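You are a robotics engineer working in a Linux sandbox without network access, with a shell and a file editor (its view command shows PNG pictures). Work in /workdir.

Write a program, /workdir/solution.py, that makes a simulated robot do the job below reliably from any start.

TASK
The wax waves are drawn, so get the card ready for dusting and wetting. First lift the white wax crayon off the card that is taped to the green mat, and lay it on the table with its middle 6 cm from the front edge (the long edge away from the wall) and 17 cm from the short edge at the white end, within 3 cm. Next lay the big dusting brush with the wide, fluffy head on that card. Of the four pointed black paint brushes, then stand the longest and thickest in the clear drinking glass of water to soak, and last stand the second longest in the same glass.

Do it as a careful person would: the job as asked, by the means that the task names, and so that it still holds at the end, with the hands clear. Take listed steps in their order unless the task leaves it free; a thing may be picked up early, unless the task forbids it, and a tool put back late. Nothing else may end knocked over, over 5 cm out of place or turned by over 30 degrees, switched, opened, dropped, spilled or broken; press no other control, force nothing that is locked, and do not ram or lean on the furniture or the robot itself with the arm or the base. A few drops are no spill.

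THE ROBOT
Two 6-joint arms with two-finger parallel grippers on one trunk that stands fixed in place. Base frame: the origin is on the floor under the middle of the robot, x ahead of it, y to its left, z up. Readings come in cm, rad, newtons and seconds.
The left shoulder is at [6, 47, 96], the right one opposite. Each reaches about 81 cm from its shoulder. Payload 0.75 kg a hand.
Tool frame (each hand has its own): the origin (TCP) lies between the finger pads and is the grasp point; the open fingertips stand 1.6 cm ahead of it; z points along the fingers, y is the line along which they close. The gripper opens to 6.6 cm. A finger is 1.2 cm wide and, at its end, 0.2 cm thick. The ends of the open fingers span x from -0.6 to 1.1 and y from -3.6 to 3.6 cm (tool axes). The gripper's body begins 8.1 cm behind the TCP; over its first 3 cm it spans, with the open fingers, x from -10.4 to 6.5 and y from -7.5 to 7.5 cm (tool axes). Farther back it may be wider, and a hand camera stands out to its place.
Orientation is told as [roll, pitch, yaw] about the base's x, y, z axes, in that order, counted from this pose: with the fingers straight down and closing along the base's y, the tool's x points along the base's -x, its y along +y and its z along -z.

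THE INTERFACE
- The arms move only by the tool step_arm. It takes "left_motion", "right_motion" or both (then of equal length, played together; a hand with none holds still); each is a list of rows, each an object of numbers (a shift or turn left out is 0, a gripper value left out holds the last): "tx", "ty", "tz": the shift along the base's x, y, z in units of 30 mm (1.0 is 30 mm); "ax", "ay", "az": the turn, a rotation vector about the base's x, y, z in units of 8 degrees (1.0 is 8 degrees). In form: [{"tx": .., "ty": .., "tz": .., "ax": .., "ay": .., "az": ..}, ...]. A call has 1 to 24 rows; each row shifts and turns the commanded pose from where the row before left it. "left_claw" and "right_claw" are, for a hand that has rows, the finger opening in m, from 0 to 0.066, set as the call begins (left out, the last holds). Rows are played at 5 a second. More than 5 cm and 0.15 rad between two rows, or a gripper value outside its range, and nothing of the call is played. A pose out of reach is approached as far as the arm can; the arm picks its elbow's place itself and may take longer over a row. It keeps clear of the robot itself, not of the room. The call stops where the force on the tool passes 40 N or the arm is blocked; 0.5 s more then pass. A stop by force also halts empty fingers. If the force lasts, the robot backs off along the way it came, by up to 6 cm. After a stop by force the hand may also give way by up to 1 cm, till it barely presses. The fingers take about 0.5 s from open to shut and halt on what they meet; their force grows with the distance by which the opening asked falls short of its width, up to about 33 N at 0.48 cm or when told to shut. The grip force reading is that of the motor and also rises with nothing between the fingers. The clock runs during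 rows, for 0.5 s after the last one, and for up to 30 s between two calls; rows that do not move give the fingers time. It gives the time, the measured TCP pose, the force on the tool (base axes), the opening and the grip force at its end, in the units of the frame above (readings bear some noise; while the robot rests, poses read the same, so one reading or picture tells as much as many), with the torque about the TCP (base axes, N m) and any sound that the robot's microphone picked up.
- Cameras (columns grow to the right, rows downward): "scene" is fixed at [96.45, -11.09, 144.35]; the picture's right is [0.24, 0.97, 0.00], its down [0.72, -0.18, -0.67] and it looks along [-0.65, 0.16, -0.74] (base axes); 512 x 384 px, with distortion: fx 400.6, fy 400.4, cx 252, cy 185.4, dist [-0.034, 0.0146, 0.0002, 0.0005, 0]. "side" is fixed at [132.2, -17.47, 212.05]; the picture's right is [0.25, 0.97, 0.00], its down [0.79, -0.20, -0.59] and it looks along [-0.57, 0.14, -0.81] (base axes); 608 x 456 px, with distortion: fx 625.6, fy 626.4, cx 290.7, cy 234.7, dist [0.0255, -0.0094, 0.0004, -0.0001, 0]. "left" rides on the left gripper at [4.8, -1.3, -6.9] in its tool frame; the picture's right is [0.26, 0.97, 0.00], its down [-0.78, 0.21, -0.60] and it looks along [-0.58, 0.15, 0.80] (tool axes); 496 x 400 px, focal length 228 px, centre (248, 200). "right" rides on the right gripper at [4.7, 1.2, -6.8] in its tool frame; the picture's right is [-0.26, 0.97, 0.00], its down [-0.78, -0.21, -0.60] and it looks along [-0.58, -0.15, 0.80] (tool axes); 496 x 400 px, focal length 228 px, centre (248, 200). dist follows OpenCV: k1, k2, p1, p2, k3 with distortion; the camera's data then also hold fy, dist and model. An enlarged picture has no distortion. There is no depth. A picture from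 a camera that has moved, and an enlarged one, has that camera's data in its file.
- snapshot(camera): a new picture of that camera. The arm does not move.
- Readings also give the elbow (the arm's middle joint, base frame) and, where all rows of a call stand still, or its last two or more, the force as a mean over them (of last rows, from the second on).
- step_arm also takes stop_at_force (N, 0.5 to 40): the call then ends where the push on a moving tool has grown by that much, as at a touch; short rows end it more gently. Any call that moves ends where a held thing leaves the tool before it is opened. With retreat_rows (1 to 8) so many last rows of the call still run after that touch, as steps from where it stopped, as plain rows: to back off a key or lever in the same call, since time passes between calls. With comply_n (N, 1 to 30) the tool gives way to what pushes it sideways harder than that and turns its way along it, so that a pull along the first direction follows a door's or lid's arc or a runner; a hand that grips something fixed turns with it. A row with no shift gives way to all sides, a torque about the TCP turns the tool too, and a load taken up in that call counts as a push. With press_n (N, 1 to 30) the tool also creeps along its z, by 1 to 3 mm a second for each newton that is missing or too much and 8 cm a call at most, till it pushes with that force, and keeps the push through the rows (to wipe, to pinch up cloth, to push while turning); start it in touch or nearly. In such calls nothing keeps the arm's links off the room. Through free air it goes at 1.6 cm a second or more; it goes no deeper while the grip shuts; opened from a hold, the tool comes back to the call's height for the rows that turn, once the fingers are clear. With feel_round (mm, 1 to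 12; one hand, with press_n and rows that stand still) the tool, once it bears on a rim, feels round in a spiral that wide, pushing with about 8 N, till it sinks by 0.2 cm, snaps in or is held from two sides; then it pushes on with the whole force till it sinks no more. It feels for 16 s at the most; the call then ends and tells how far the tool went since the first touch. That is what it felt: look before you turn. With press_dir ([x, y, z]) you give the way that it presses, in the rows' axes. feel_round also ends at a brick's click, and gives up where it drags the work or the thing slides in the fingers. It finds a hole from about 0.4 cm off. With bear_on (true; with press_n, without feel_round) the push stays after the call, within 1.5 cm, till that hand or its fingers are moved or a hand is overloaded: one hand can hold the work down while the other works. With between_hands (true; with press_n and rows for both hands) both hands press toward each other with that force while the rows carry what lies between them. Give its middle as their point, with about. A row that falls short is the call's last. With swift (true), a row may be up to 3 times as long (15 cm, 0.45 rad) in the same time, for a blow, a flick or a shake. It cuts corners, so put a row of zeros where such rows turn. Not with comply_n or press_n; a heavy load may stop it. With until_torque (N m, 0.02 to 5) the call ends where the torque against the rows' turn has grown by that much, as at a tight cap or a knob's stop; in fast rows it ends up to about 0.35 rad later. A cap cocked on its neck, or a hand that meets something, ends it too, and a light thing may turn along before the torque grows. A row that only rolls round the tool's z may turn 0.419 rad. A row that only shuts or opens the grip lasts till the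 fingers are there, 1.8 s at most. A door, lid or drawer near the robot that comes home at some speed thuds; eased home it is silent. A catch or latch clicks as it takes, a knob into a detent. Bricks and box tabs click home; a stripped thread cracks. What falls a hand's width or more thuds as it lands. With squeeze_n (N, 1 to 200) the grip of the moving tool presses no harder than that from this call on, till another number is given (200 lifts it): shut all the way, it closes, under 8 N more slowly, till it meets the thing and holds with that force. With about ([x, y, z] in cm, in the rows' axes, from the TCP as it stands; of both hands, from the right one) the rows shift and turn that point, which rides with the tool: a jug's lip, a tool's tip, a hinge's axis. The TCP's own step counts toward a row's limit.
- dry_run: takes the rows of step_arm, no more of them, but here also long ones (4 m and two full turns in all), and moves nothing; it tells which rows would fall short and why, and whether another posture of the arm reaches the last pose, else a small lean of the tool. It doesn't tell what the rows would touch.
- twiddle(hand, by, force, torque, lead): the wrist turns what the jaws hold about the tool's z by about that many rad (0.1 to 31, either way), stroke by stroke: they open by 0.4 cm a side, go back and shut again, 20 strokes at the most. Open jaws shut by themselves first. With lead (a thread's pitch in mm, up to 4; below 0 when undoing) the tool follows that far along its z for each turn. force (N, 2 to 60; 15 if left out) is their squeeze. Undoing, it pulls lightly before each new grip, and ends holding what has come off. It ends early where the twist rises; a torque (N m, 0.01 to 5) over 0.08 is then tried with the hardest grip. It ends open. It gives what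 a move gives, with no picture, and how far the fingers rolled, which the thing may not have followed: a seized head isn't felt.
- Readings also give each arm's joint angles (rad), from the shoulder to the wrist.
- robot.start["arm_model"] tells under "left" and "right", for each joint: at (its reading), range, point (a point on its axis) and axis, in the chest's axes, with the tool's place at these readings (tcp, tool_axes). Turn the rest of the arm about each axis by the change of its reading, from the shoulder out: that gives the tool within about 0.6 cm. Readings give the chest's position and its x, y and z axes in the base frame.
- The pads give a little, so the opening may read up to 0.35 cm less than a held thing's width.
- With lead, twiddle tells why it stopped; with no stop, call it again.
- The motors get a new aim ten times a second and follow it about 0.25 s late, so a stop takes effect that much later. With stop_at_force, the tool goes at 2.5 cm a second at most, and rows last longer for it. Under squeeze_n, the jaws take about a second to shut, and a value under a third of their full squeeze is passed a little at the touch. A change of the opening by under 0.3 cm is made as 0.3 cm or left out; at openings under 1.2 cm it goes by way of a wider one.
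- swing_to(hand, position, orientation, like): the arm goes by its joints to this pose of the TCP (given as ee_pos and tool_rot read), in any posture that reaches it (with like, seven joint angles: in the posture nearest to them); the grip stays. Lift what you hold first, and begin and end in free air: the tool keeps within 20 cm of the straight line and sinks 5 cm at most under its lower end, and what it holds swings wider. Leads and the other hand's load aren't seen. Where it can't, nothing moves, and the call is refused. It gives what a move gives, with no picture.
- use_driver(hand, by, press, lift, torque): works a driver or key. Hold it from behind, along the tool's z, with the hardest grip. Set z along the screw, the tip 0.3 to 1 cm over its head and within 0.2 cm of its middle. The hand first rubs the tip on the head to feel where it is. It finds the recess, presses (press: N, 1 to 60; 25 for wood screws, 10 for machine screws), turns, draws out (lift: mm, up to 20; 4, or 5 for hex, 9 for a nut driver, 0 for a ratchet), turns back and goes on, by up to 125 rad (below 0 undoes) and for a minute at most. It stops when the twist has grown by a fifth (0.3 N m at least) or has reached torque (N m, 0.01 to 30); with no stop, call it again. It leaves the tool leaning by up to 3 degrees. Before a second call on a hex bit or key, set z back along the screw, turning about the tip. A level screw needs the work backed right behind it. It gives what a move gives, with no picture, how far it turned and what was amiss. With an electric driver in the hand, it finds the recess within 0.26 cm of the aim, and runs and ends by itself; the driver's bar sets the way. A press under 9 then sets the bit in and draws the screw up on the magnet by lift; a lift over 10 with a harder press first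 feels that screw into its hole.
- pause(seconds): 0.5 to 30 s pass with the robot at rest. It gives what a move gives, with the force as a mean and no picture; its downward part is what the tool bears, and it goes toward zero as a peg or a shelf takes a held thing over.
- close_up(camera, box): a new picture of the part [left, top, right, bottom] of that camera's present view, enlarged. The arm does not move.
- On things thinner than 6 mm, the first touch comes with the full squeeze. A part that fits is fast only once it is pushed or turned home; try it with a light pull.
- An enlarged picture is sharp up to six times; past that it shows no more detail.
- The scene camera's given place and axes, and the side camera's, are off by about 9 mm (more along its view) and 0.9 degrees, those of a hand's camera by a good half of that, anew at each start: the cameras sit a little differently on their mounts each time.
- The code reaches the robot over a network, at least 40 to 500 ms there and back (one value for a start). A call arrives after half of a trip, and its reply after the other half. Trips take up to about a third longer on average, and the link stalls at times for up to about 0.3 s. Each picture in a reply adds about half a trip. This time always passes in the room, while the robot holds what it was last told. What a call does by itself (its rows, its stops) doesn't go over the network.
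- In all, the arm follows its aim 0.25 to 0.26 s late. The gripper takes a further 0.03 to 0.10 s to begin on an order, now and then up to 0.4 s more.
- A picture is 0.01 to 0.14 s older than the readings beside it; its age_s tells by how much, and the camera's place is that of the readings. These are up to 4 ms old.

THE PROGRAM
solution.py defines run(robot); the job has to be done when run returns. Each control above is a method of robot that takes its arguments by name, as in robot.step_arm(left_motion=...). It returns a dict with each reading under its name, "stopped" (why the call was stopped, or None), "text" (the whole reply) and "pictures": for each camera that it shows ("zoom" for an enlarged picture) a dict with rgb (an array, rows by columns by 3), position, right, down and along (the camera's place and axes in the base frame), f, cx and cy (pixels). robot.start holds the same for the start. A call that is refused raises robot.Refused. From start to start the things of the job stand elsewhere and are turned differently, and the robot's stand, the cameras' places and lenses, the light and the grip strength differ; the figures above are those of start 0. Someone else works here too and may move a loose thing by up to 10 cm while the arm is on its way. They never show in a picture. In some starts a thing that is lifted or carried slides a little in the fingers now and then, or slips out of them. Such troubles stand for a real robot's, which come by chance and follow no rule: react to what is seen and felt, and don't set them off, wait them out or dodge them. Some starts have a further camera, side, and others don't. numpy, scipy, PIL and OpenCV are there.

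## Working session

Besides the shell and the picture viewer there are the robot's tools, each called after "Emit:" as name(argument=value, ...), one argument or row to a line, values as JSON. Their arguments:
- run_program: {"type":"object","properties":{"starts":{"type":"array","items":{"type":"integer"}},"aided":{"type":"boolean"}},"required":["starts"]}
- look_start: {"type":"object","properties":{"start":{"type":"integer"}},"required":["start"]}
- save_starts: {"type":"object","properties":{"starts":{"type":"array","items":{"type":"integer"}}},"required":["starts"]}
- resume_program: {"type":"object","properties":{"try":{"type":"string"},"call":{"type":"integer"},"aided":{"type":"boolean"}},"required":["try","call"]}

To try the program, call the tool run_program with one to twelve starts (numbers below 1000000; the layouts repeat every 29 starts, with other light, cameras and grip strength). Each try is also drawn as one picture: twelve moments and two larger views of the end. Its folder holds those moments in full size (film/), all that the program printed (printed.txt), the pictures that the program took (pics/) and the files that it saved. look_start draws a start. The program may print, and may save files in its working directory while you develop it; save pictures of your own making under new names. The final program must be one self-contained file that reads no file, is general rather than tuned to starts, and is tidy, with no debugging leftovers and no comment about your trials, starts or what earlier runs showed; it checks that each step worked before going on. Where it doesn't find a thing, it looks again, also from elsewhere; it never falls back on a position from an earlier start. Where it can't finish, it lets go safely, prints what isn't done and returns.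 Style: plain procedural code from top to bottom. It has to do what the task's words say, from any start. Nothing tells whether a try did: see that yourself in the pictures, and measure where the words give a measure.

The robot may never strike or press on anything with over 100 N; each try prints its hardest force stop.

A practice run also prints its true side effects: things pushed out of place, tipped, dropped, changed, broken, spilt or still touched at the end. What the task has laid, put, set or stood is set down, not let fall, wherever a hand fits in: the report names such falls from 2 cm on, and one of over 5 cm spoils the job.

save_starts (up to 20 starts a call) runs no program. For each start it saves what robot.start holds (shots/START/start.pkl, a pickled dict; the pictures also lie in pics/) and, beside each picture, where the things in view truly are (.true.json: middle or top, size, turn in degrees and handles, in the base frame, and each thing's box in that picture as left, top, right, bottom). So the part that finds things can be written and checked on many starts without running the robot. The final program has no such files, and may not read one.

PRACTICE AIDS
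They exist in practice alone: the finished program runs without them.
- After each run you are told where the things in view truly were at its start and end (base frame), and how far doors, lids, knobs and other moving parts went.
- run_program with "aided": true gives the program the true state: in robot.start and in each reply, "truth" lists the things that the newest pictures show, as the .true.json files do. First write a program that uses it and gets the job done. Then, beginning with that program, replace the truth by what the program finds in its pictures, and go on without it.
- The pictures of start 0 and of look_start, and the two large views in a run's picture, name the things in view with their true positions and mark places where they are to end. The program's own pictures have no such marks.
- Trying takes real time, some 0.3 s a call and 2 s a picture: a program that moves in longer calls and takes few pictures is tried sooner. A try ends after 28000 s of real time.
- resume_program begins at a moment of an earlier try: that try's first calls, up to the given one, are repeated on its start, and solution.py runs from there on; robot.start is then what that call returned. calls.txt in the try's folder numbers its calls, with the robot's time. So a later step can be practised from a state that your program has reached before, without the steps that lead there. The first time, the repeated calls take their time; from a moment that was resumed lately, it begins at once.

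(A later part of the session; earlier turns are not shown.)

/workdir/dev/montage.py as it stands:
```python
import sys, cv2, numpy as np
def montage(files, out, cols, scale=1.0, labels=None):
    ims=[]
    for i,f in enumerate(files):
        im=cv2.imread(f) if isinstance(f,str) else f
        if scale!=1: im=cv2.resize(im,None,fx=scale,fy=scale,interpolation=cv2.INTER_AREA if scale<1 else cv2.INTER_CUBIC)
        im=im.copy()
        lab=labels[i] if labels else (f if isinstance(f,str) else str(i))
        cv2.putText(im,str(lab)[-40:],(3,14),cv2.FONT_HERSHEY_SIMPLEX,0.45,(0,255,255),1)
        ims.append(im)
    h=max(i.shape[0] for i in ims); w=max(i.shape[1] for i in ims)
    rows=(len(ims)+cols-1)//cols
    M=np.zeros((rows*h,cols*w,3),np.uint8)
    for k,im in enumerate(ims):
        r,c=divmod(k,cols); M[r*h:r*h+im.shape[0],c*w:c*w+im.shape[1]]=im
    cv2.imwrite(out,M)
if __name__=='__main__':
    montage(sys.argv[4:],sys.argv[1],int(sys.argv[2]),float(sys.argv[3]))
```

```bash
cd /workdir; cat > dev/truth.py <<'E'
import json,glob,numpy as np,pickle
def things(s):
    T={}
    for f in sorted(glob.glob(f'/workdir/shots/{s}/pics/*.true.json')):
        for t in json.load(open(f))['things']:
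            k=t['name']+('#top' if 'top' in t else '')
            T[k]=t
    return T
def start(s): return pickle.load(open(f'/workdir/shots/{s}/start.pkl','rb'))
def table(T):
    t=T['front of the craft table#top']
    a=np.radians(t['yaw']); u=np.array([np.cos(a),np.sin(a)]); v=np.array([-u[1],u[0]])
    c=np.array(t['top'][:2])-u*73-v*12
    return c,u,v,t
E
cat > dev/t1.py <<'E'
import sys; sys.path.insert(0,'dev')
from truth import *
names=set()
for s in range(40):
    T=things(s); names|=set(T)
    d=start(s)
    if 'front of the craft table#top' not in T: print(s,'no table'); continue
    c,u,v,t=table(T)
    out=f"{s:2d} yaw{t['yaw']:5.0f} z{t['top'][2]} sz{t['size']} corner{np.round(c,1)} cams {list(d['pictures'])[3:]} chest {d['chest position']}\n    "
    for n in ['white wax crayon','watercolour card','soft dusting brush','thick paint brush','medium paint brush','brush glass']:
        if n not in T: out+=n+' -- '; continue
        p=np.array(T[n]['centre'][:2]); q=p-c
        out+=f"{n.split()[0][:4]} ({p[0]:.0f},{p[1]:.0f})[{q@u:.1f},{q@v:.1f},{(T[n]['yaw']-t['yaw']+180)%360-180:.0f}] "
    print(out)
print(names)
E
python3 dev/t1.py
```

```text
 0 yaw  -45 z76.0 sz[146.0, 24.0] corner[25.1  8.1] cams ['side'] chest [-0.0, 0.0, 96.01]
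    whit (61,-7)[35.8,14.4,169] wate (62,-7)[36.9,15.3,0] soft (50,-1)[24.0,10.5,90] thic (53,15)[15.1,24.5,0] medi (40,4)[13.1,7.4,93] brus (31,10)[2.9,5.5,-121] 
 1 yaw  -45 z76.0 sz[146.0, 24.0] corner[25.1  8.1] cams ['side'] chest [0.0, 0.01, 96.0]
    whit (61,-7)[35.8,14.4,169] wate (62,-7)[36.9,15.3,0] soft (50,-2)[25.4,10.4,94] thic (55,15)[16.3,25.9,-179] medi (44,3)[17.2,9.8,89] brus (42,11)[10.0,13.5,6] 
 2 yaw  -90 z76.0 sz[146.0, 24.0] corner[23.5 18. ] cams ['side'] chest [-0.0, -0.01, 96.0]
    whit (38,-18)[35.8,14.4,169] wate (39,-19)[36.9,15.3,0] soft (34,-6)[24.0,10.5,90] thic (48,6)[11.7,24.6,94] medi (31,7)[11.0,7.7,162] brus (42,16)[2.3,19.0,-85] 
 3 yaw  -45 z76.0 sz[146.0, 24.0] corner[25.1  8.1] cams ['side'] chest [0.0, 0.0, 96.01]
    whit (61,-7)[35.8,14.4,169] wate (62,-7)[36.9,15.3,0] soft (50,-1)[24.0,10.5,90] thic (53,15)[15.1,24.5,0] medi (41,6)[12.9,9.5,94] brus (38,15)[4.7,14.0,99] 
 4 yaw  -90 z76.0 sz[146.0, 24.0] corner[23.5 18. ] cams ['side'] chest [0.0, -0.0, 96.01]
    whit (38,-18)[35.8,14.4,169] wate (39,-19)[36.9,15.3,0] soft (34,-9)[27.1,10.5,86] thic (48,3)[15.1,24.5,0] medi (34,0)[17.5,10.2,-84] brus (34,16)[2.3,10.1,10] 
 5 yaw  -90 z76.0 sz[146.0, 24.0] corner[23.5 18. ] cams ['side'] chest [-0.01, -0.01, 96.0]
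    whit (38,-18)[35.8,14.4,169] wate (39,-19)[36.9,15.3,0] soft (33,-6)[23.7,9.1,81] thic (48,3)[15.1,24.5,0] medi (36,1)[17.0,12.6,90] brus (41,11)[6.7,17.2,2] 
 6 yaw  -90 z76.0 sz[146.0, 24.0] corner[23.5 18. ] cams ['side'] chest [-0.01, 0.0, 96.0]
    whit (38,-18)[35.8,14.4,169] wate (39,-19)[36.9,15.3,0] soft (34,-6)[24.0,10.5,90] thic (48,3)[15.1,24.5,0] medi (36,1)[17.0,12.6,90] brus (38,12)[5.6,14.1,38] 
 7 yaw  -90 z76.0 sz[146.0, 24.0] corner[23.5 18. ] cams ['side'] chest [0.02, 0.01, 96.0]
    whit (38,-18)[35.8,14.4,169] wate (39,-19)[36.9,15.3,0] soft (34,-6)[24.0,10.5,90] thic (48,3)[15.1,24.5,0] medi (29,10)[8.1,5.8,-30] brus (41,14)[4.2,17.3,-88] 
 8 yaw  -90 z76.0 sz[146.0, 24.0] corner[23.5 18. ] cams ['side'] chest [-0.01, -0.01, 95.99]
    whit (38,-18)[35.8,14.4,169] wate (39,-19)[36.9,15.3,0] soft (34,-6)[24.0,10.5,90] thic (48,3)[15.1,24.5,0] medi (32,12)[6.2,8.0,-8] brus (40,15)[2.7,16.7,46] 
 9 yaw  -90 z76.0 sz[146.0, 24.0] corner[23.5 18. ] cams ['side'] chest [-0.01, -0.0, 96.0]
    whit (38,-18)[35.8,14.4,169] wate (39,-19)[36.9,15.3,0] soft (35,-7)[24.7,11.4,94] thic (49,8)[10.4,25.8,-8] medi (35,3)[14.9,11.4,87] brus (26,16)[2.1,2.9,-17] 
10 yaw  -45 z76.0 sz[146.0, 24.0] corner[25.1  8.1] cams ['side'] chest [0.02, 0.01, 95.99]
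    whit (61,-7)[35.8,14.4,169] wate (62,-7)[36.9,15.3,0] soft (50,-1)[24.0,10.5,90] thic (53,15)[15.1,24.5,0] medi (40,3)[13.8,6.8,79] brus (38,15)[4.3,14.1,-104] 
11 yaw  -90 z76.0 sz[146.0, 24.0] corner[23.5 18. ] cams ['side'] chest [0.01, -0.01, 96.0]
    whit (38,-18)[35.8,14.4,169] wate (39,-19)[36.9,15.3,0] soft (32,-6)[23.8,8.0,85] thic (49,5)[12.6,25.5,-179] medi (35,2)[15.6,11.9,83] brus (42,15)[2.8,18.5,-4] 
12 yaw  -45 z76.0 sz[146.0, 24.0] corner[25.1  8.1] cams ['side'] chest [0.02, -0.0, 96.0]
    whit (61,-7)[35.8,14.4,169] wate (62,-7)[36.9,15.3,0] soft (50,-1)[24.0,10.5,90] thic (49,23)[6.9,27.5,67] medi (41,1)[16.1,6.1,99] brus (32,12)[1.9,7.9,25] 
13 yaw  -90 z76.0 sz[146.0, 24.0] corner[23.5 18. ] cams ['side'] chest [0.0, 0.02, 96.0]
    whit (38,-18)[35.8,14.4,169] wate (39,-19)[36.9,15.3,0] soft (36,-7)[24.6,12.6,103] thic (52,5)[12.7,28.5,-92] medi (36,1)[17.0,12.6,90] brus (38,15)[3.2,14.3,-15] 
14 yaw  -90 z76.0 sz[146.0, 24.0] corner[23.5 18. ] cams ['side'] chest [-0.01, -0.01, 96.02]
    whit (38,-18)[35.8,14.4,169] wate (39,-19)[36.9,15.3,0] soft (35,-8)[25.9,11.4,-88] thic (57,10)[8.4,33.2,-118] medi (36,-0)[18.3,12.2,81] brus (37,10)[7.9,13.9,130] 
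15 yaw  -45 z76.0 sz[146.0, 24.0] corner[25.1  8.1] cams ['side'] chest [0.01, 0.0, 96.01]
    whit (61,-7)[35.8,14.4,169] wate (62,-7)[36.9,15.3,0] soft (50,-1)[24.0,10.5,90] thic (53,15)[15.1,24.5,0] medi (46,4)[17.6,11.8,-90] brus (37,15)[3.0,13.3,-62] 
16 yaw  -45 z76.0 sz[146.0, 24.0] corner[25.1  8.1] cams ['side'] chest [-0.0, 0.01, 96.0]
    whit (61,-7)[35.8,14.4,169] wate (62,-7)[36.9,15.3,0] soft (50,0)[23.4,12.5,97] thic (53,15)[15.1,24.5,0] medi (41,4)[14.6,8.0,111] brus (34,11)[4.3,8.2,-83] 
17 yaw  -90 z76.0 sz[146.0, 24.0] corner[23.5 18. ] cams ['side'] chest [-0.0, 0.01, 96.0]
    whit (38,-18)[35.8,14.4,169] wate (39,-19)[36.9,15.3,0] soft (31,-7)[25.0,7.6,-72] thic (50,6)[11.9,26.8,176] medi (34,4)[14.3,10.7,66] brus (39,14)[3.7,15.2,96] 
18 yaw  -45 z76.0 sz[146.0, 24.0] corner[25.1  8.1] cams ['side'] chest [-0.01, 0.01, 96.0]
    whit (61,-7)[35.8,14.4,169] wate (62,-7)[36.9,15.3,0] soft (50,-1)[24.0,10.5,90] thic (55,15)[15.9,26.0,178] medi (46,5)[17.0,12.6,90] brus (43,14)[8.9,16.6,-43] 
19 yaw  -45 z76.0 sz[146.0, 24.0] corner[25.1  8.1] cams ['side'] chest [0.01, 0.01, 96.01]
    whit (61,-7)[35.8,14.4,169] wate (62,-7)[36.9,15.3,0] soft (50,-4)[26.1,9.2,94] thic (53,15)[15.1,24.5,0] medi (44,2)[17.7,8.6,89] brus (40,15)[5.7,15.5,129] 
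20 no table
21 yaw  -45 z76.0 sz[146.0, 24.0] corner[25.1  8.1] cams ['side'] chest [0.0, -0.0, 96.01]
    whit (61,-7)[35.8,14.4,169] wate (62,-7)[36.9,15.3,0] soft (49,-1)[23.4,10.3,83] thic (53,15)[15.1,24.5,0] medi (39,2)[14.0,5.9,86] brus (38,19)[1.5,16.7,-97] 
22 yaw  -90 z76.0 sz[146.0, 24.0] corner[23.5 18. ] cams ['side'] chest [0.01, -0.01, 95.98]
    whit (38,-18)[35.8,14.4,169] wate (39,-19)[36.9,15.3,0] soft (34,-6)[24.0,10.5,90] thic (49,4)[14.1,25.9,3] medi (43,8)[10.4,19.6,7] brus (30,14)[3.5,7.0,-32] 
23 yaw  -45 z76.0 sz[146.0, 24.0] corner[25.1  8.1] cams ['side'] chest [0.0, -0.02, 96.01]
    whit (61,-7)[35.8,14.4,169] wate (62,-7)[36.9,15.3,0] soft (50,0)[23.3,11.8,-85] thic (49,27)[3.6,30.0,-64] medi (42,3)[16.1,8.5,76] brus (35,13)[3.4,10.4,146] 
24 yaw  -90 z76.0 sz[146.0, 24.0] corner[23.5 18. ] cams ['side'] chest [-0.02, 0.0, 96.01]
    whit (38,-18)[35.8,14.4,169] wate (39,-19)[36.9,15.3,0] soft (30,-5)[23.0,6.2,85] thic (48,3)[15.1,24.5,0] medi (29,4)[13.7,5.9,88] brus (30,16)[2.2,6.3,106] 
25 yaw  -90 z76.0 sz[146.0, 24.0] corner[23.5 18. ] cams ['side'] chest [-0.01, -0.01, 96.01]
    whit (38,-18)[35.8,14.4,169] wate (39,-19)[36.9,15.3,0] soft (34,-6)[24.0,10.5,90] thic (48,3)[15.1,24.5,0] medi (30,2)[16.0,7.0,71] brus (33,17)[0.8,9.2,90] 
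26 yaw  -90 z76.0 sz[146.0, 24.0] corner[23.5 18. ] cams ['side'] chest [0.0, 0.01, 96.0]
    whit (38,-18)[35.8,14.4,169] wate (39,-19)[36.9,15.3,0] soft (34,-6)[24.0,10.5,90] thic (48,3)[15.1,24.5,0] medi (36,1)[17.0,12.6,90] brus (35,13)[4.6,11.4,9] 
27 yaw  -90 z76.0 sz[146.0, 24.0] corner[23.5 18. ] cams ['side'] chest [-0.0, 0.01, 96.0]
    whit (38,-18)[35.8,14.4,169] wate (39,-19)[36.9,15.3,0] soft (29,-7)[25.2,5.6,83] thic (49,4)[13.9,25.2,177] medi (35,2)[15.8,11.6,113] brus (29,16)[1.6,5.3,-85] 
28 yaw  -45 z76.0 sz[146.0, 24.0] corner[25.1  8.1] cams ['side'] chest [-0.0, 0.0, 96.0]
    whit (61,-7)[35.8,14.4,169] wate (62,-7)[36.9,15.3,0] soft (53,-0)[25.8,14.0,-82] thic (50,20)[8.9,26.0,0] medi (47,3)[19.6,11.8,94] brus (40,14)[5.8,14.6,146] 
29 yaw  -45 z76.0 sz[146.0, 24.0] corner[25.1  8.1] cams ['side'] chest [-0.02, -0.01, 96.01]
    whit (61,-7)[35.8,14.4,169] wate (62,-7)[36.9,15.3,0] soft (50,-1)[24.0,10.5,90] thic (53,15)[15.1,24.5,0] medi (40,4)[13.1,7.4,93] brus (31,10)[2.9,5.5,-121] 
30 yaw  -45 z76.0 sz[146.0, 24.0] corner[25.1  8.1] cams ['side'] chest [-0.01, -0.01, 95.98]
    whit (61,-7)[35.8,14.4,169] wate (62,-7)[36.9,15.3,0] soft (50,-2)[25.4,10.4,94] thic (55,15)[16.3,25.9,-179] medi (44,3)[17.2,9.8,89] brus (42,11)[10.0,13.5,6] 
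31 yaw  -90 z76.0 sz[146.0, 24.0] corner[23.5 18. ] cams ['side'] chest [0.01, -0.0, 95.98]
    whit (38,-18)[35.8,14.4,169] wate (39,-19)[36.9,15.3,0] soft (34,-6)[24.0,10.5,90] thic (48,6)[11.7,24.6,94] medi (31,7)[11.0,7.7,162] brus (42,16)[2.3,19.0,-85] 
32 yaw  -45 z76.0 sz[146.0, 24.0] corner[25.1  8.1] cams ['side'] chest [-0.01, 0.0, 96.0]
    whit (61,-7)[35.8,14.4,169] wate (62,-7)[36.9,15.3,0] soft (50,-1)[24.0,10.5,90] thic (53,15)[15.1,24.5,0] medi (41,6)[12.9,9.5,94] brus (38,15)[4.7,14.0,99] 
33 yaw  -90 z76.0 sz[146.0, 24.0] corner[23.5 18. ] cams ['side'] chest [0.01, 0.0, 96.01]
    whit (38,-18)[35.8,14.4,169] wate (39,-19)[36.9,15.3,0] soft (34,-9)[27.1,10.5,86] thic (48,3)[15.1,24.5,0] medi (34,0)[17.5,10.2,-84] brus (34,16)[2.3,10.1,10] 
34 yaw  -90 z76.0 sz[146.0, 24.0] corner[23.5 18. ] cams ['side'] chest [-0.01, -0.0, 95.99]
    whit (38,-18)[35.8,14.4,169] wate (39,-19)[36.9,15.3,0] soft (33,-6)[23.7,9.1,81] thic (48,3)[15.1,24.5,0] medi (36,1)[17.0,12.6,90] brus (41,11)[6.7,17.2,2] 
35 yaw  -90 z76.0 sz[146.0, 24.0] corner[23.5 18. ] cams ['side'] chest [0.0, -0.0, 96.0]
    whit (38,-18)[35.8,14.4,169] wate (39,-19)[36.9,15.3,0] soft (34,-6)[24.0,10.5,90] thic (48,3)[15.1,24.5,0] medi (36,1)[17.0,12.6,90] brus (38,12)[5.6,14.1,38] 
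36 yaw  -90 z76.0 sz[146.0, 24.0] corner[23.5 18. ] cams ['side'] chest [-0.01, 0.01, 96.0]
    whit (38,-18)[35.8,14.4,169] wate (39,-19)[36.9,15.3,0] soft (34,-6)[24.0,10.5,90] thic (48,3)[15.1,24.5,0] medi (29,10)[8.1,5.8,-31] brus (41,14)[4.2,17.3,-88] 
37 yaw  -90 z76.0 sz[146.0, 24.0] corner[23.5 18. ] cams ['side'] chest [0.01, -0.0, 96.01]
    whit (38,-18)[35.8,14.4,169] wate (39,-19)[36.9,15.3,0] soft (34,-6)[24.0,10.5,90] thic (48,3)[15.1,24.5,0] medi (32,12)[6.2,8.0,-8] brus (40,15)[2.7,16.7,46] 
38 yaw  -90 z76.0 sz[146.0, 24.0] corner[23.5 18. ] cams ['side'] chest [-0.0, 0.02, 96.01]
    whit (38,-18)[35.8,14.4,169] wate (39,-19)[36.9,15.3,0] soft (35,-7)[24.7,11.4,94] thic (49,8)[10.4,25.8,-8] medi (35,3)[14.9,11.4,87] brus (26,16)[2.1,2.9,-17] 
39 yaw  -45 z76.0 sz[146.0, 24.0] corner[25.1  8.1] cams ['side'] chest [-0.0, -0.0, 95.99]
    whit (61,-7)[35.8,14.4,169] wate (62,-7)[36.9,15.3,0] soft (50,-1)[24.0,10.5,90] thic (53,15)[15.1,24.5,0] medi (40,3)[13.8,6.8,78] brus (38,15)[4.3,14.1,-104] 
{'watercolour card', 'white wax crayon', 'fine paint brush', 'hello stamp', 'small craft mat', 'flat greeting card', 'front of the craft table#top', 'narrow brush towel', 'soft dusting brush', 'right-edge tape strip', 'brush glass', 'thin paint brush', 'top-edge tape strip', 'thick paint brush', 'brush glass#top', 'bottom-edge tape strip', 'left-edge tape strip', 'practice card', 'medium paint brush'}
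```

```bash
cd /workdir; python3 dev/montage.py dev/m1.png 4 1 shots/{18,19,20,21,22,23,24,25,26,27,28,29}/pics/000_scene.png
```

```text
(no output)
```

View /workdir/dev/m1.png

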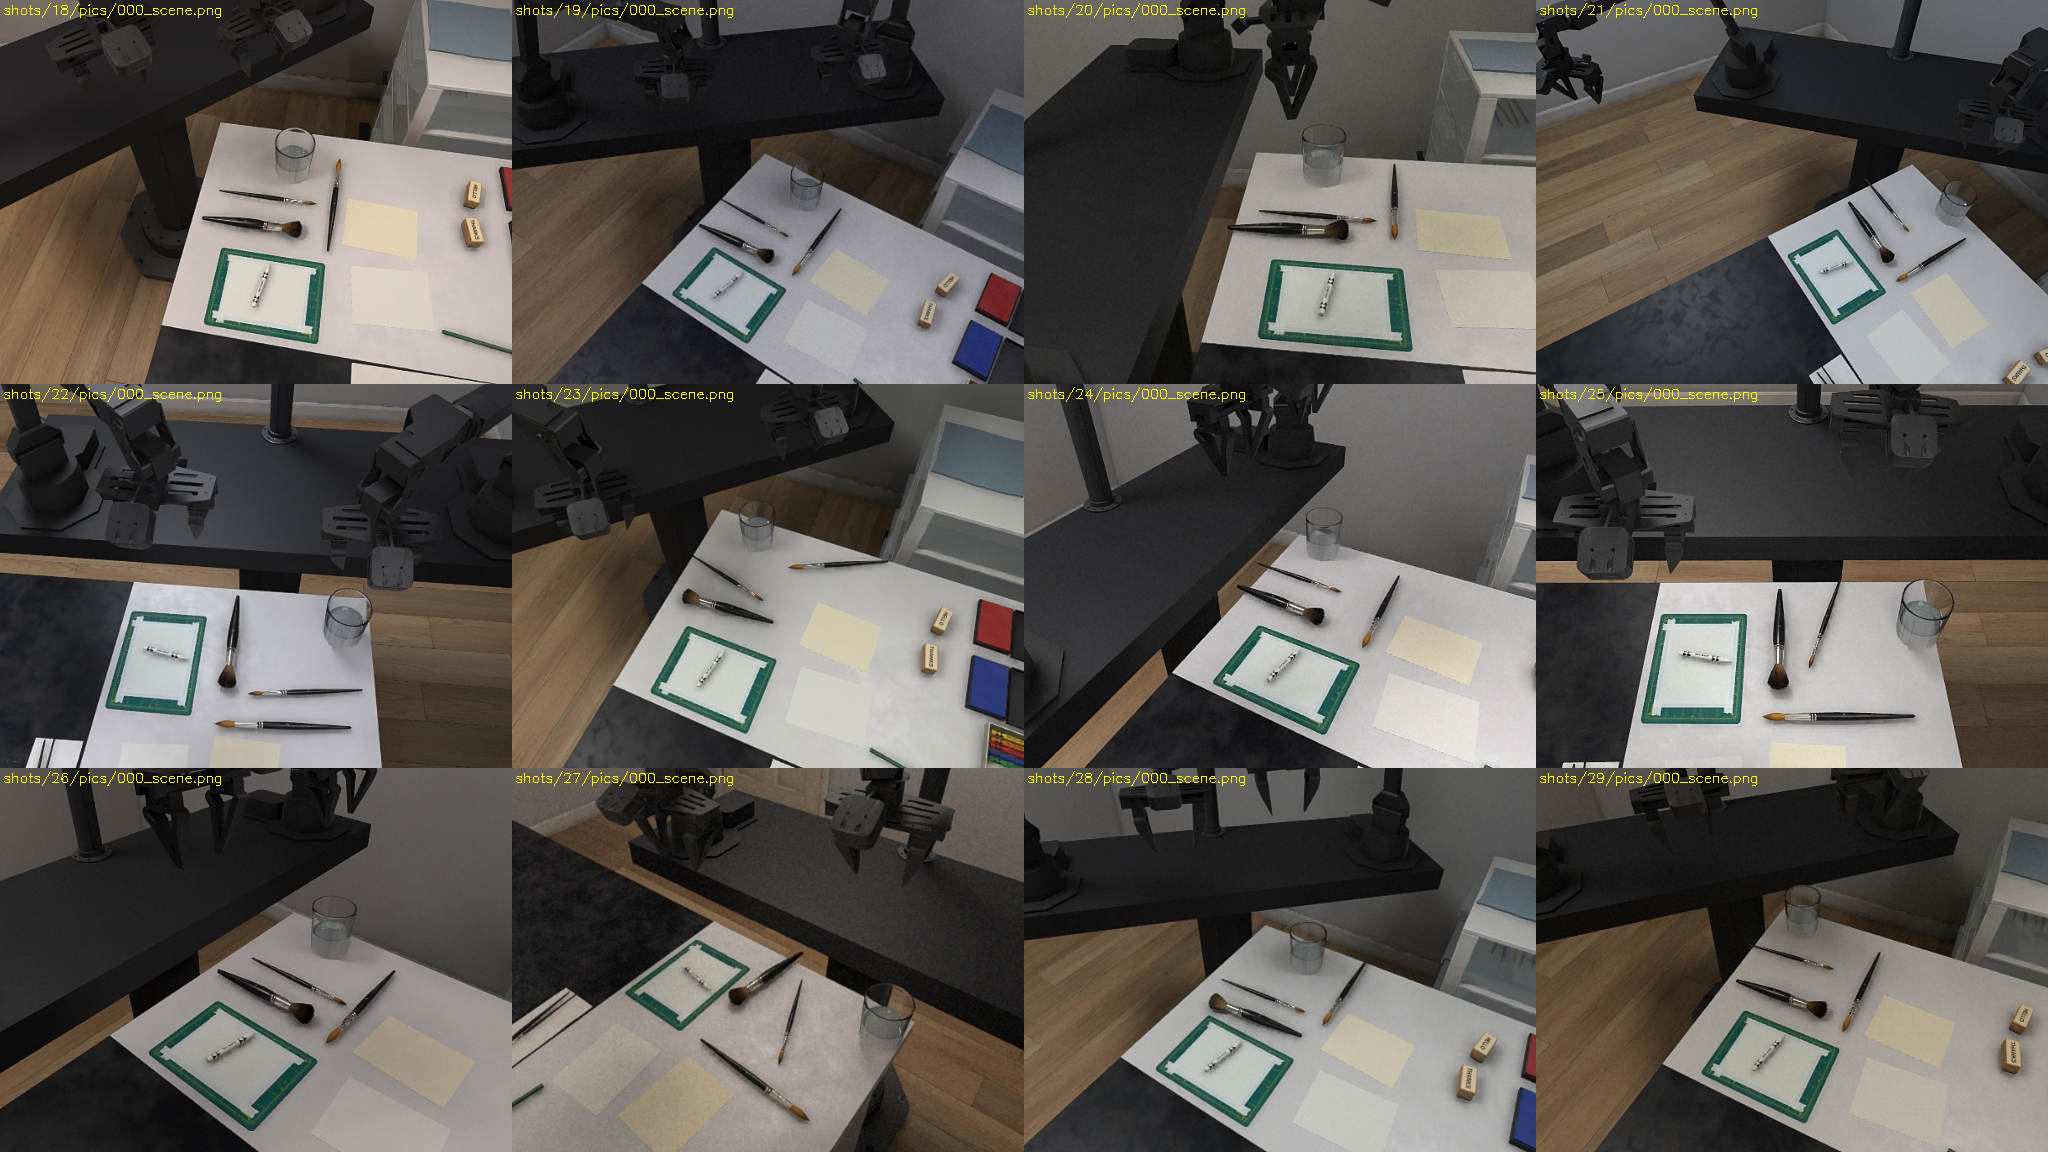

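```bash
cd /workdir; cat > solution.py <<'E'
import numpy as np, pickle
def run(robot):
    log=[]
    def show(tag,r):
        print('==',tag); print(r['text']); print([k for k in r if k not in ('text',)], {c:p['rgb'].shape for c,p in r.get('pictures',{}).items()}); log.append((tag,r))
    show('zoom',robot.close_up(camera='scene',box=[150,110,410,360]))
    show('zoom2',robot.close_up(camera='scene',box=[226,110,326,185]))
    show('down',robot.step_arm(left_motion=[{'tz':-0.5,'tx':0.5}]*4))
    show('still',robot.step_arm(left_motion=[{}]*2))
    show('still',robot.step_arm(left_motion=[{}]*2,left_claw=0.02))
    show('snap',robot.snapshot(camera='left'))
    show('zoom3',robot.close_up(camera='left',box=[0,0,496,400]))
    show('dry',robot.dry_run(left_motion=[{'tx':10},{'tx':5}]))
    show('up',robot.step_arm(left_motion=[{'tz':0.5,'tx':-0.5}]*4,left_claw=0.0))
    show('snap',robot.snapshot(camera='left'))
    show('swing',robot.swing_to(hand='left',position=[40,20,100],orientation=[0,0,-0.8]))
    show('pause',robot.pause(seconds=1))
    pickle.dump(log,open('log.pkl','wb'))
E
```

```text
(no output)
```

Emit:
run_program(
  starts=[0],
  aided=true,
)

```text
start 0: the program ran to its end; ended at 10 s after 12 calls; force stops 0; side effects: none; picture: runs/003_start0/film.png
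truly, at the start (base frame, cm): white wax crayon middle [60.6, -7.0, 76.7], turned 124.0 degrees; front of the craft table top [85.2, -35.0, 76.0], turned -45.0 degrees; soft dusting brush middle [49.5, -1.4, 77.0], turned 45.0 degrees; watercolour card middle [62.0, -7.2, 76.2], turned -45.0 degrees; thick paint brush middle [53.1, 14.8, 76.6], turned -45.0 degrees; brush glass top [31.0, 10.0, 77.2], turned -166.0 degrees; medium paint brush middle [39.6, 4.1, 76.4], turned 48.0 degrees; brush glass middle [31.0, 10.0, 80.6], turned -166.0 degrees; bottom-edge tape strip middle [57.1, -12.0, 76.2], turned -45.0 degrees; left-edge tape strip middle [58.3, -3.2, 76.3], turned -135.0 degrees; flat greeting card middle [64.3, 19.1, 76.0], turned -48.0 degrees; small craft mat middle [62.2, -7.1, 76.1], turned -45.0 degrees; right-edge tape strip middle [66.0, -10.9, 76.3], turned -134.0 degrees; top-edge tape strip middle [66.9, -2.3, 76.2], turned -45.0 degrees; hello stamp middle [70.0, 38.9, 77.3], turned -57.0 degrees
truly, at the end (base frame, cm): white wax crayon middle [60.6, -7.0, 76.7], turned 124.0 degrees; front of the craft table top [85.2, -35.0, 76.0], turned -45.0 degrees; soft dusting brush middle [49.5, -1.4, 77.0], turned 45.0 degrees; watercolour card middle [62.0, -7.2, 76.2], turned -45.0 degrees; thick paint brush middle [53.1, 14.8, 76.6], turned -45.0 degrees; brush glass top [31.0, 10.0, 77.2], turned -166.0 degrees; medium paint brush middle [39.6, 4.1, 76.4], turned 48.0 degrees; brush glass middle [31.0, 10.0, 80.6], turned -166.0 degrees; flat greeting card middle [64.3, 19.1, 76.0], turned -48.0 degrees; bottom-edge tape strip middle [57.1, -12.0, 76.2], turned -45.0 degrees; left-edge tape strip middle [58.3, -3.2, 76.3], turned -135.0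 degrees; small craft mat middle [62.2, -7.1, 76.1], turned -45.0 degrees; right-edge tape strip middle [66.0, -10.9, 76.3], turned -134.0 degrees; hello stamp middle [70.0, 38.9, 77.3], turned -57.0 degrees; top-edge tape strip middle [66.9, -2.3, 76.2], turned -45.0 degrees; thanks stamp middle [75.7, 31.8, 77.3], turned -37.0 degrees
 angles', 'right_elbow', "left joints allow a turn about the tool's z of", 'chest position', 'chest axes', 'truth', 'pictures'] {}
== snap
taken
['stopped', 'taken', 'truth', 'pictures'] {'left': (400, 496, 3)}
== swing
clock: 8.2
left_ee_pos: [39.67, 20.08, 99.42]
left_tool_rot: [-0.003, 0.019, -0.796]
left_ft_force: [-10.0, 5.3, -2.6]
left_wrist_torque: [0.12, 0.1, 0.06]
left_gripper_width: 0.0
left_grip_force: 25.8
left_joint angles: [0.674, 0.271, 0.0, 1.431, 0.0, 1.459, -0.122]
left_elbow: [16.8, 38.38, 123.31]
right_ee_pos: [32.58, -13.93, 99.45]
right_tool_rot: [-0.011, 0.005, 0.0]
right_ft_force: [-0.4, 0.0, 0.3]
right_wrist_torque: [0.07, -0.03, 0.02]
right_gripper_width: 6.6
right_grip_force: 0.0
right_joint angles: [0.895, 0.241, 0.0, 1.473, -0.002, 1.44, 0.895]
right_elbow: [14.09, -36.89, 123.69]
chest position: [-0.0, 0.0, 96.01]
chest axes: [[1.0, 0.0, 0.0], [0.0, 1.0, 0.0], [0.0, 0.0, 1.0]]
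['stopped', 'clock', 'left_ee_pos', 'left_tool_rot', 'left_ft_force', 'left_wrist_torque', 'left_gripper_width', 'left_grip_force', 'left_joint angles', 'left_elbow', 'right_ee_pos', 'right_tool_rot', 'right_ft_force', 'right_wrist_torque', 'right_gripper_width', 'right_grip_force', 'right_joint angles', 'right_elbow', 'chest position', 'chest axes', 'truth', 'pictures'] {}
== pause
clock: 9.9
left_ee_pos: [39.72, 20.06, 99.43]
left_tool_rot: [-0.003, 0.017, -0.797]
left_ft_force: [-7.3, 5.1, -1.8]
left_mean force: [-5.73, 3.63, -0.15]
left_wrist_torque: [0.14, 0.19, 0.03]
left_gripper_width: 0.0
left_grip_force: 25.4
left_joint angles: [0.674, 0.271, 0.0, 1.431, 0.0, 1.457, -0.124]
left_elbow: [16.8, 38.38, 123.31]
right_ee_pos: [32.57, -13.93, 99.45]
right_tool_rot: [-0.011, 0.005, 0.0]
right_ft_force: [-0.8, -1.2, -1.0]
right_mean force: [-0.4, -0.66, -0.07]
right_wrist_torque: [0.05, -0.03, 0.0]
right_gripper_width: 6.6
right_grip_force: 0.2
right_joint angles: [0.895, 0.241, 0.0, 1.473, -0.002, 1.44, 0.895]
right_elbow: [14.09, -36.89, 123.69]
chest position: [-0.0, 0.0, 96.01]
chest axes: [[1.0, 0.0, 0.0], [0.0, 1.0, 0.0], [0.0, 0.0, 1.0]]
['stopped', 'clock', 'left_ee_pos', 'left_tool_rot', 'left_ft_force', 'left_mean force', 'left_wrist_torque', 'left_gripper_width', 'left_grip_force', 'left_joint angles', 'left_elbow', 'right_ee_pos', 'right_tool_rot', 'right_ft_force', 'right_mean force', 'right_wrist_torque', 'right_gripper_width', 'right_grip_force', 'right_joint angles', 'right_elbow', 'chest position', 'chest axes', 'truth', 'pictures'] {}
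```

```bash
cd /workdir; ls -R runs/003_start0; cat runs/003_start0/calls.txt; grep -v "^\['" runs/003_start0/printed.txt | grep -v -e '^right_' -e '^chest' | cut -c1-400; cat runs/003_start0/pics/001*.json
```

```text
runs/003_start0:
calls.txt
film
film.png
log.pkl
pics
printed.txt
solution.py

runs/003_start0/film:
00_0s.png
01_0s.png
02_0s.png
03_5s.png
04_5s.png
05_5s.png
06_5s.png
07_5s.png
08_5s.png
09_10s.png
10_10s.png
11_10s.png

runs/003_start0/pics:
000_left.json
000_left.png
000_right.json
000_right.png
000_scene.json
000_scene.png
000_side.json
000_side.png
001_zoom.json
001_zoom.png
002_zoom.json
002_zoom.png
006_left.json
006_left.png
007_zoom.json
007_zoom.png
011_left.json
011_left.png
1 0.1 s close_up
2 0.4 s close_up
3 1.9 s step_arm
4 3.0 s step_arm
5 4.3 s step_arm
6 4.5 s snapshot
7 4.8 s close_up
8 5.0 s dry_run
9 6.5 s step_arm
10 6.7 s snapshot
11 8.2 s swing_to
12 9.9 s pause
== zoom
1.52 times; it has an f, cx and cy of its own
== zoom2
5.11 times; it has an f, cx and cy of its own
== down
clock: 1.9
left_ee_pos: [42.43, 19.72, 94.66]
left_tool_rot: [0.011, 0.014, 0.0]
left_ft_force: [-14.8, 10.6, -2.3]
left_wrist_torque: [0.2, 0.3, 0.01]
left_gripper_width: 6.6
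left_grip_force: 0.1
left_joint angles: [0.642, 0.38, 0.0, 1.424, 0.0, 1.354, 0.642]
left_elbow: [19.41, 37.0, 121.6]
left joints allow a turn about the tool's z of: [3.665, -2.269]
== still
clock: 3.0
left_ee_pos: [42.5, 19.68, 94.64]
left_tool_rot: [0.011, 0.014, 0.0]
left_ft_force: [-14.2, 9.5, -2.6]
left_mean force: [-14.76, 10.03, -2.38]
left_wrist_torque: [0.21, 0.27, 0.03]
left_gripper_width: 6.6
left_grip_force: 0.0
left_joint angles: [0.642, 0.384, 0.0, 1.422, 0.0, 1.354, 0.642]
left_elbow: [19.41, 37.0, 121.6]
left joints allow a turn about the tool's z of: [3.665, -2.269]
== still
clock: 4.3
left_ee_pos: [42.65, 19.69, 94.72]
left_tool_rot: [0.009, 0.01, 0.0]
left_ft_force: [-15.3, 11.1, -4.0]
left_mean force: [-14.88, 10.06, -3.32]
left_wrist_torque: [-0.14, -0.32, 0.03]
left_gripper_width: 2.0
left_grip_force: 0.1
left_joint angles: [0.641, 0.384, 0.0, 1.419, 0.0, 1.353, 0.639]
left_elbow: [19.41, 37.0, 121.6]
left joints allow a turn about the tool's z of: [3.665, -2.269]
== snap
taken
== zoom3
1.00 times; it has an f, cx and cy of its own
== dry
left hand would fall short: row 1, 2 (row 1: the arm is stretched; short by 16.5 cm and 0.0 rad; no clear posture reaches the last pose from here)
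== up
clock: 6.5
left_ee_pos: [37.38, 19.47, 99.74]
left_tool_rot: [0.017, 0.018, 0.0]
left_ft_force: [14.8, -12.4, 1.7]
left_wrist_torque: [-0.16, -0.28, -0.02]
left_gripper_width: 0.0
left_grip_force: 25.8
left_joint angles: [0.721, 0.225, 0.0, 1.485, 0.0, 1.456, 0.719]
left_elbow: [15.41, 38.7, 123.9]
left joints allow a turn about the tool's z of: [3.665, -2.269]
== snap
taken
== swing
clock: 8.2
left_ee_pos: [39.67, 20.08, 99.42]
left_tool_rot: [-0.003, 0.019, -0.796]
left_ft_force: [-10.0, 5.3, -2.6]
left_wrist_torque: [0.12, 0.1, 0.06]
left_gripper_width: 0.0
left_grip_force: 25.8
left_joint angles: [0.674, 0.271, 0.0, 1.431, 0.0, 1.459, -0.122]
left_elbow: [16.8, 38.38, 123.31]
== pause
clock: 9.9
left_ee_pos: [39.72, 20.06, 99.43]
left_tool_rot: [-0.003, 0.017, -0.797]
left_ft_force: [-7.3, 5.1, -1.8]
left_mean force: [-5.73, 3.63, -0.15]
left_wrist_torque: [0.14, 0.19, 0.03]
left_gripper_width: 0.0
left_grip_force: 25.4
left_joint angles: [0.674, 0.271, 0.0, 1.431, 0.0, 1.457, -0.124]
left_elbow: [16.8, 38.38, 123.31]
{"position": [96.45, -11.09, 144.35], "right": [0.2422, 0.9702, 0.0], "down": [0.7228, -0.1804, -0.6671], "along": [-0.6472, 0.1616, -0.745], "f": 610.0, "cx": 212.8, "cy": 115.4, "age_s": 0.044}
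```

```bash
cd /workdir; python3 dev/montage.py dev/m1.png 2 1.5 runs/003_start0/pics/{001_zoom,002_zoom,006_left,011_left}.png; python3 -c "
import cv2
for n in ['001_zoom','002_zoom','007_zoom']: print(cv2.imread('runs/003_start0/pics/'+n+'.png').shape)"; cat runs/003_start0/pics/002*.json
```

```text
(384, 512, 3)
(384, 512, 3)
(400, 496, 3)
{"position": [96.45, -11.09, 144.35], "right": [0.2422, 0.9702, 0.0], "down": [0.7228, -0.1804, -0.6671], "along": [-0.6472, 0.1616, -0.745], "f": 2046.0, "cx": 132.9, "cy": 386.1, "age_s": 0.026}
```

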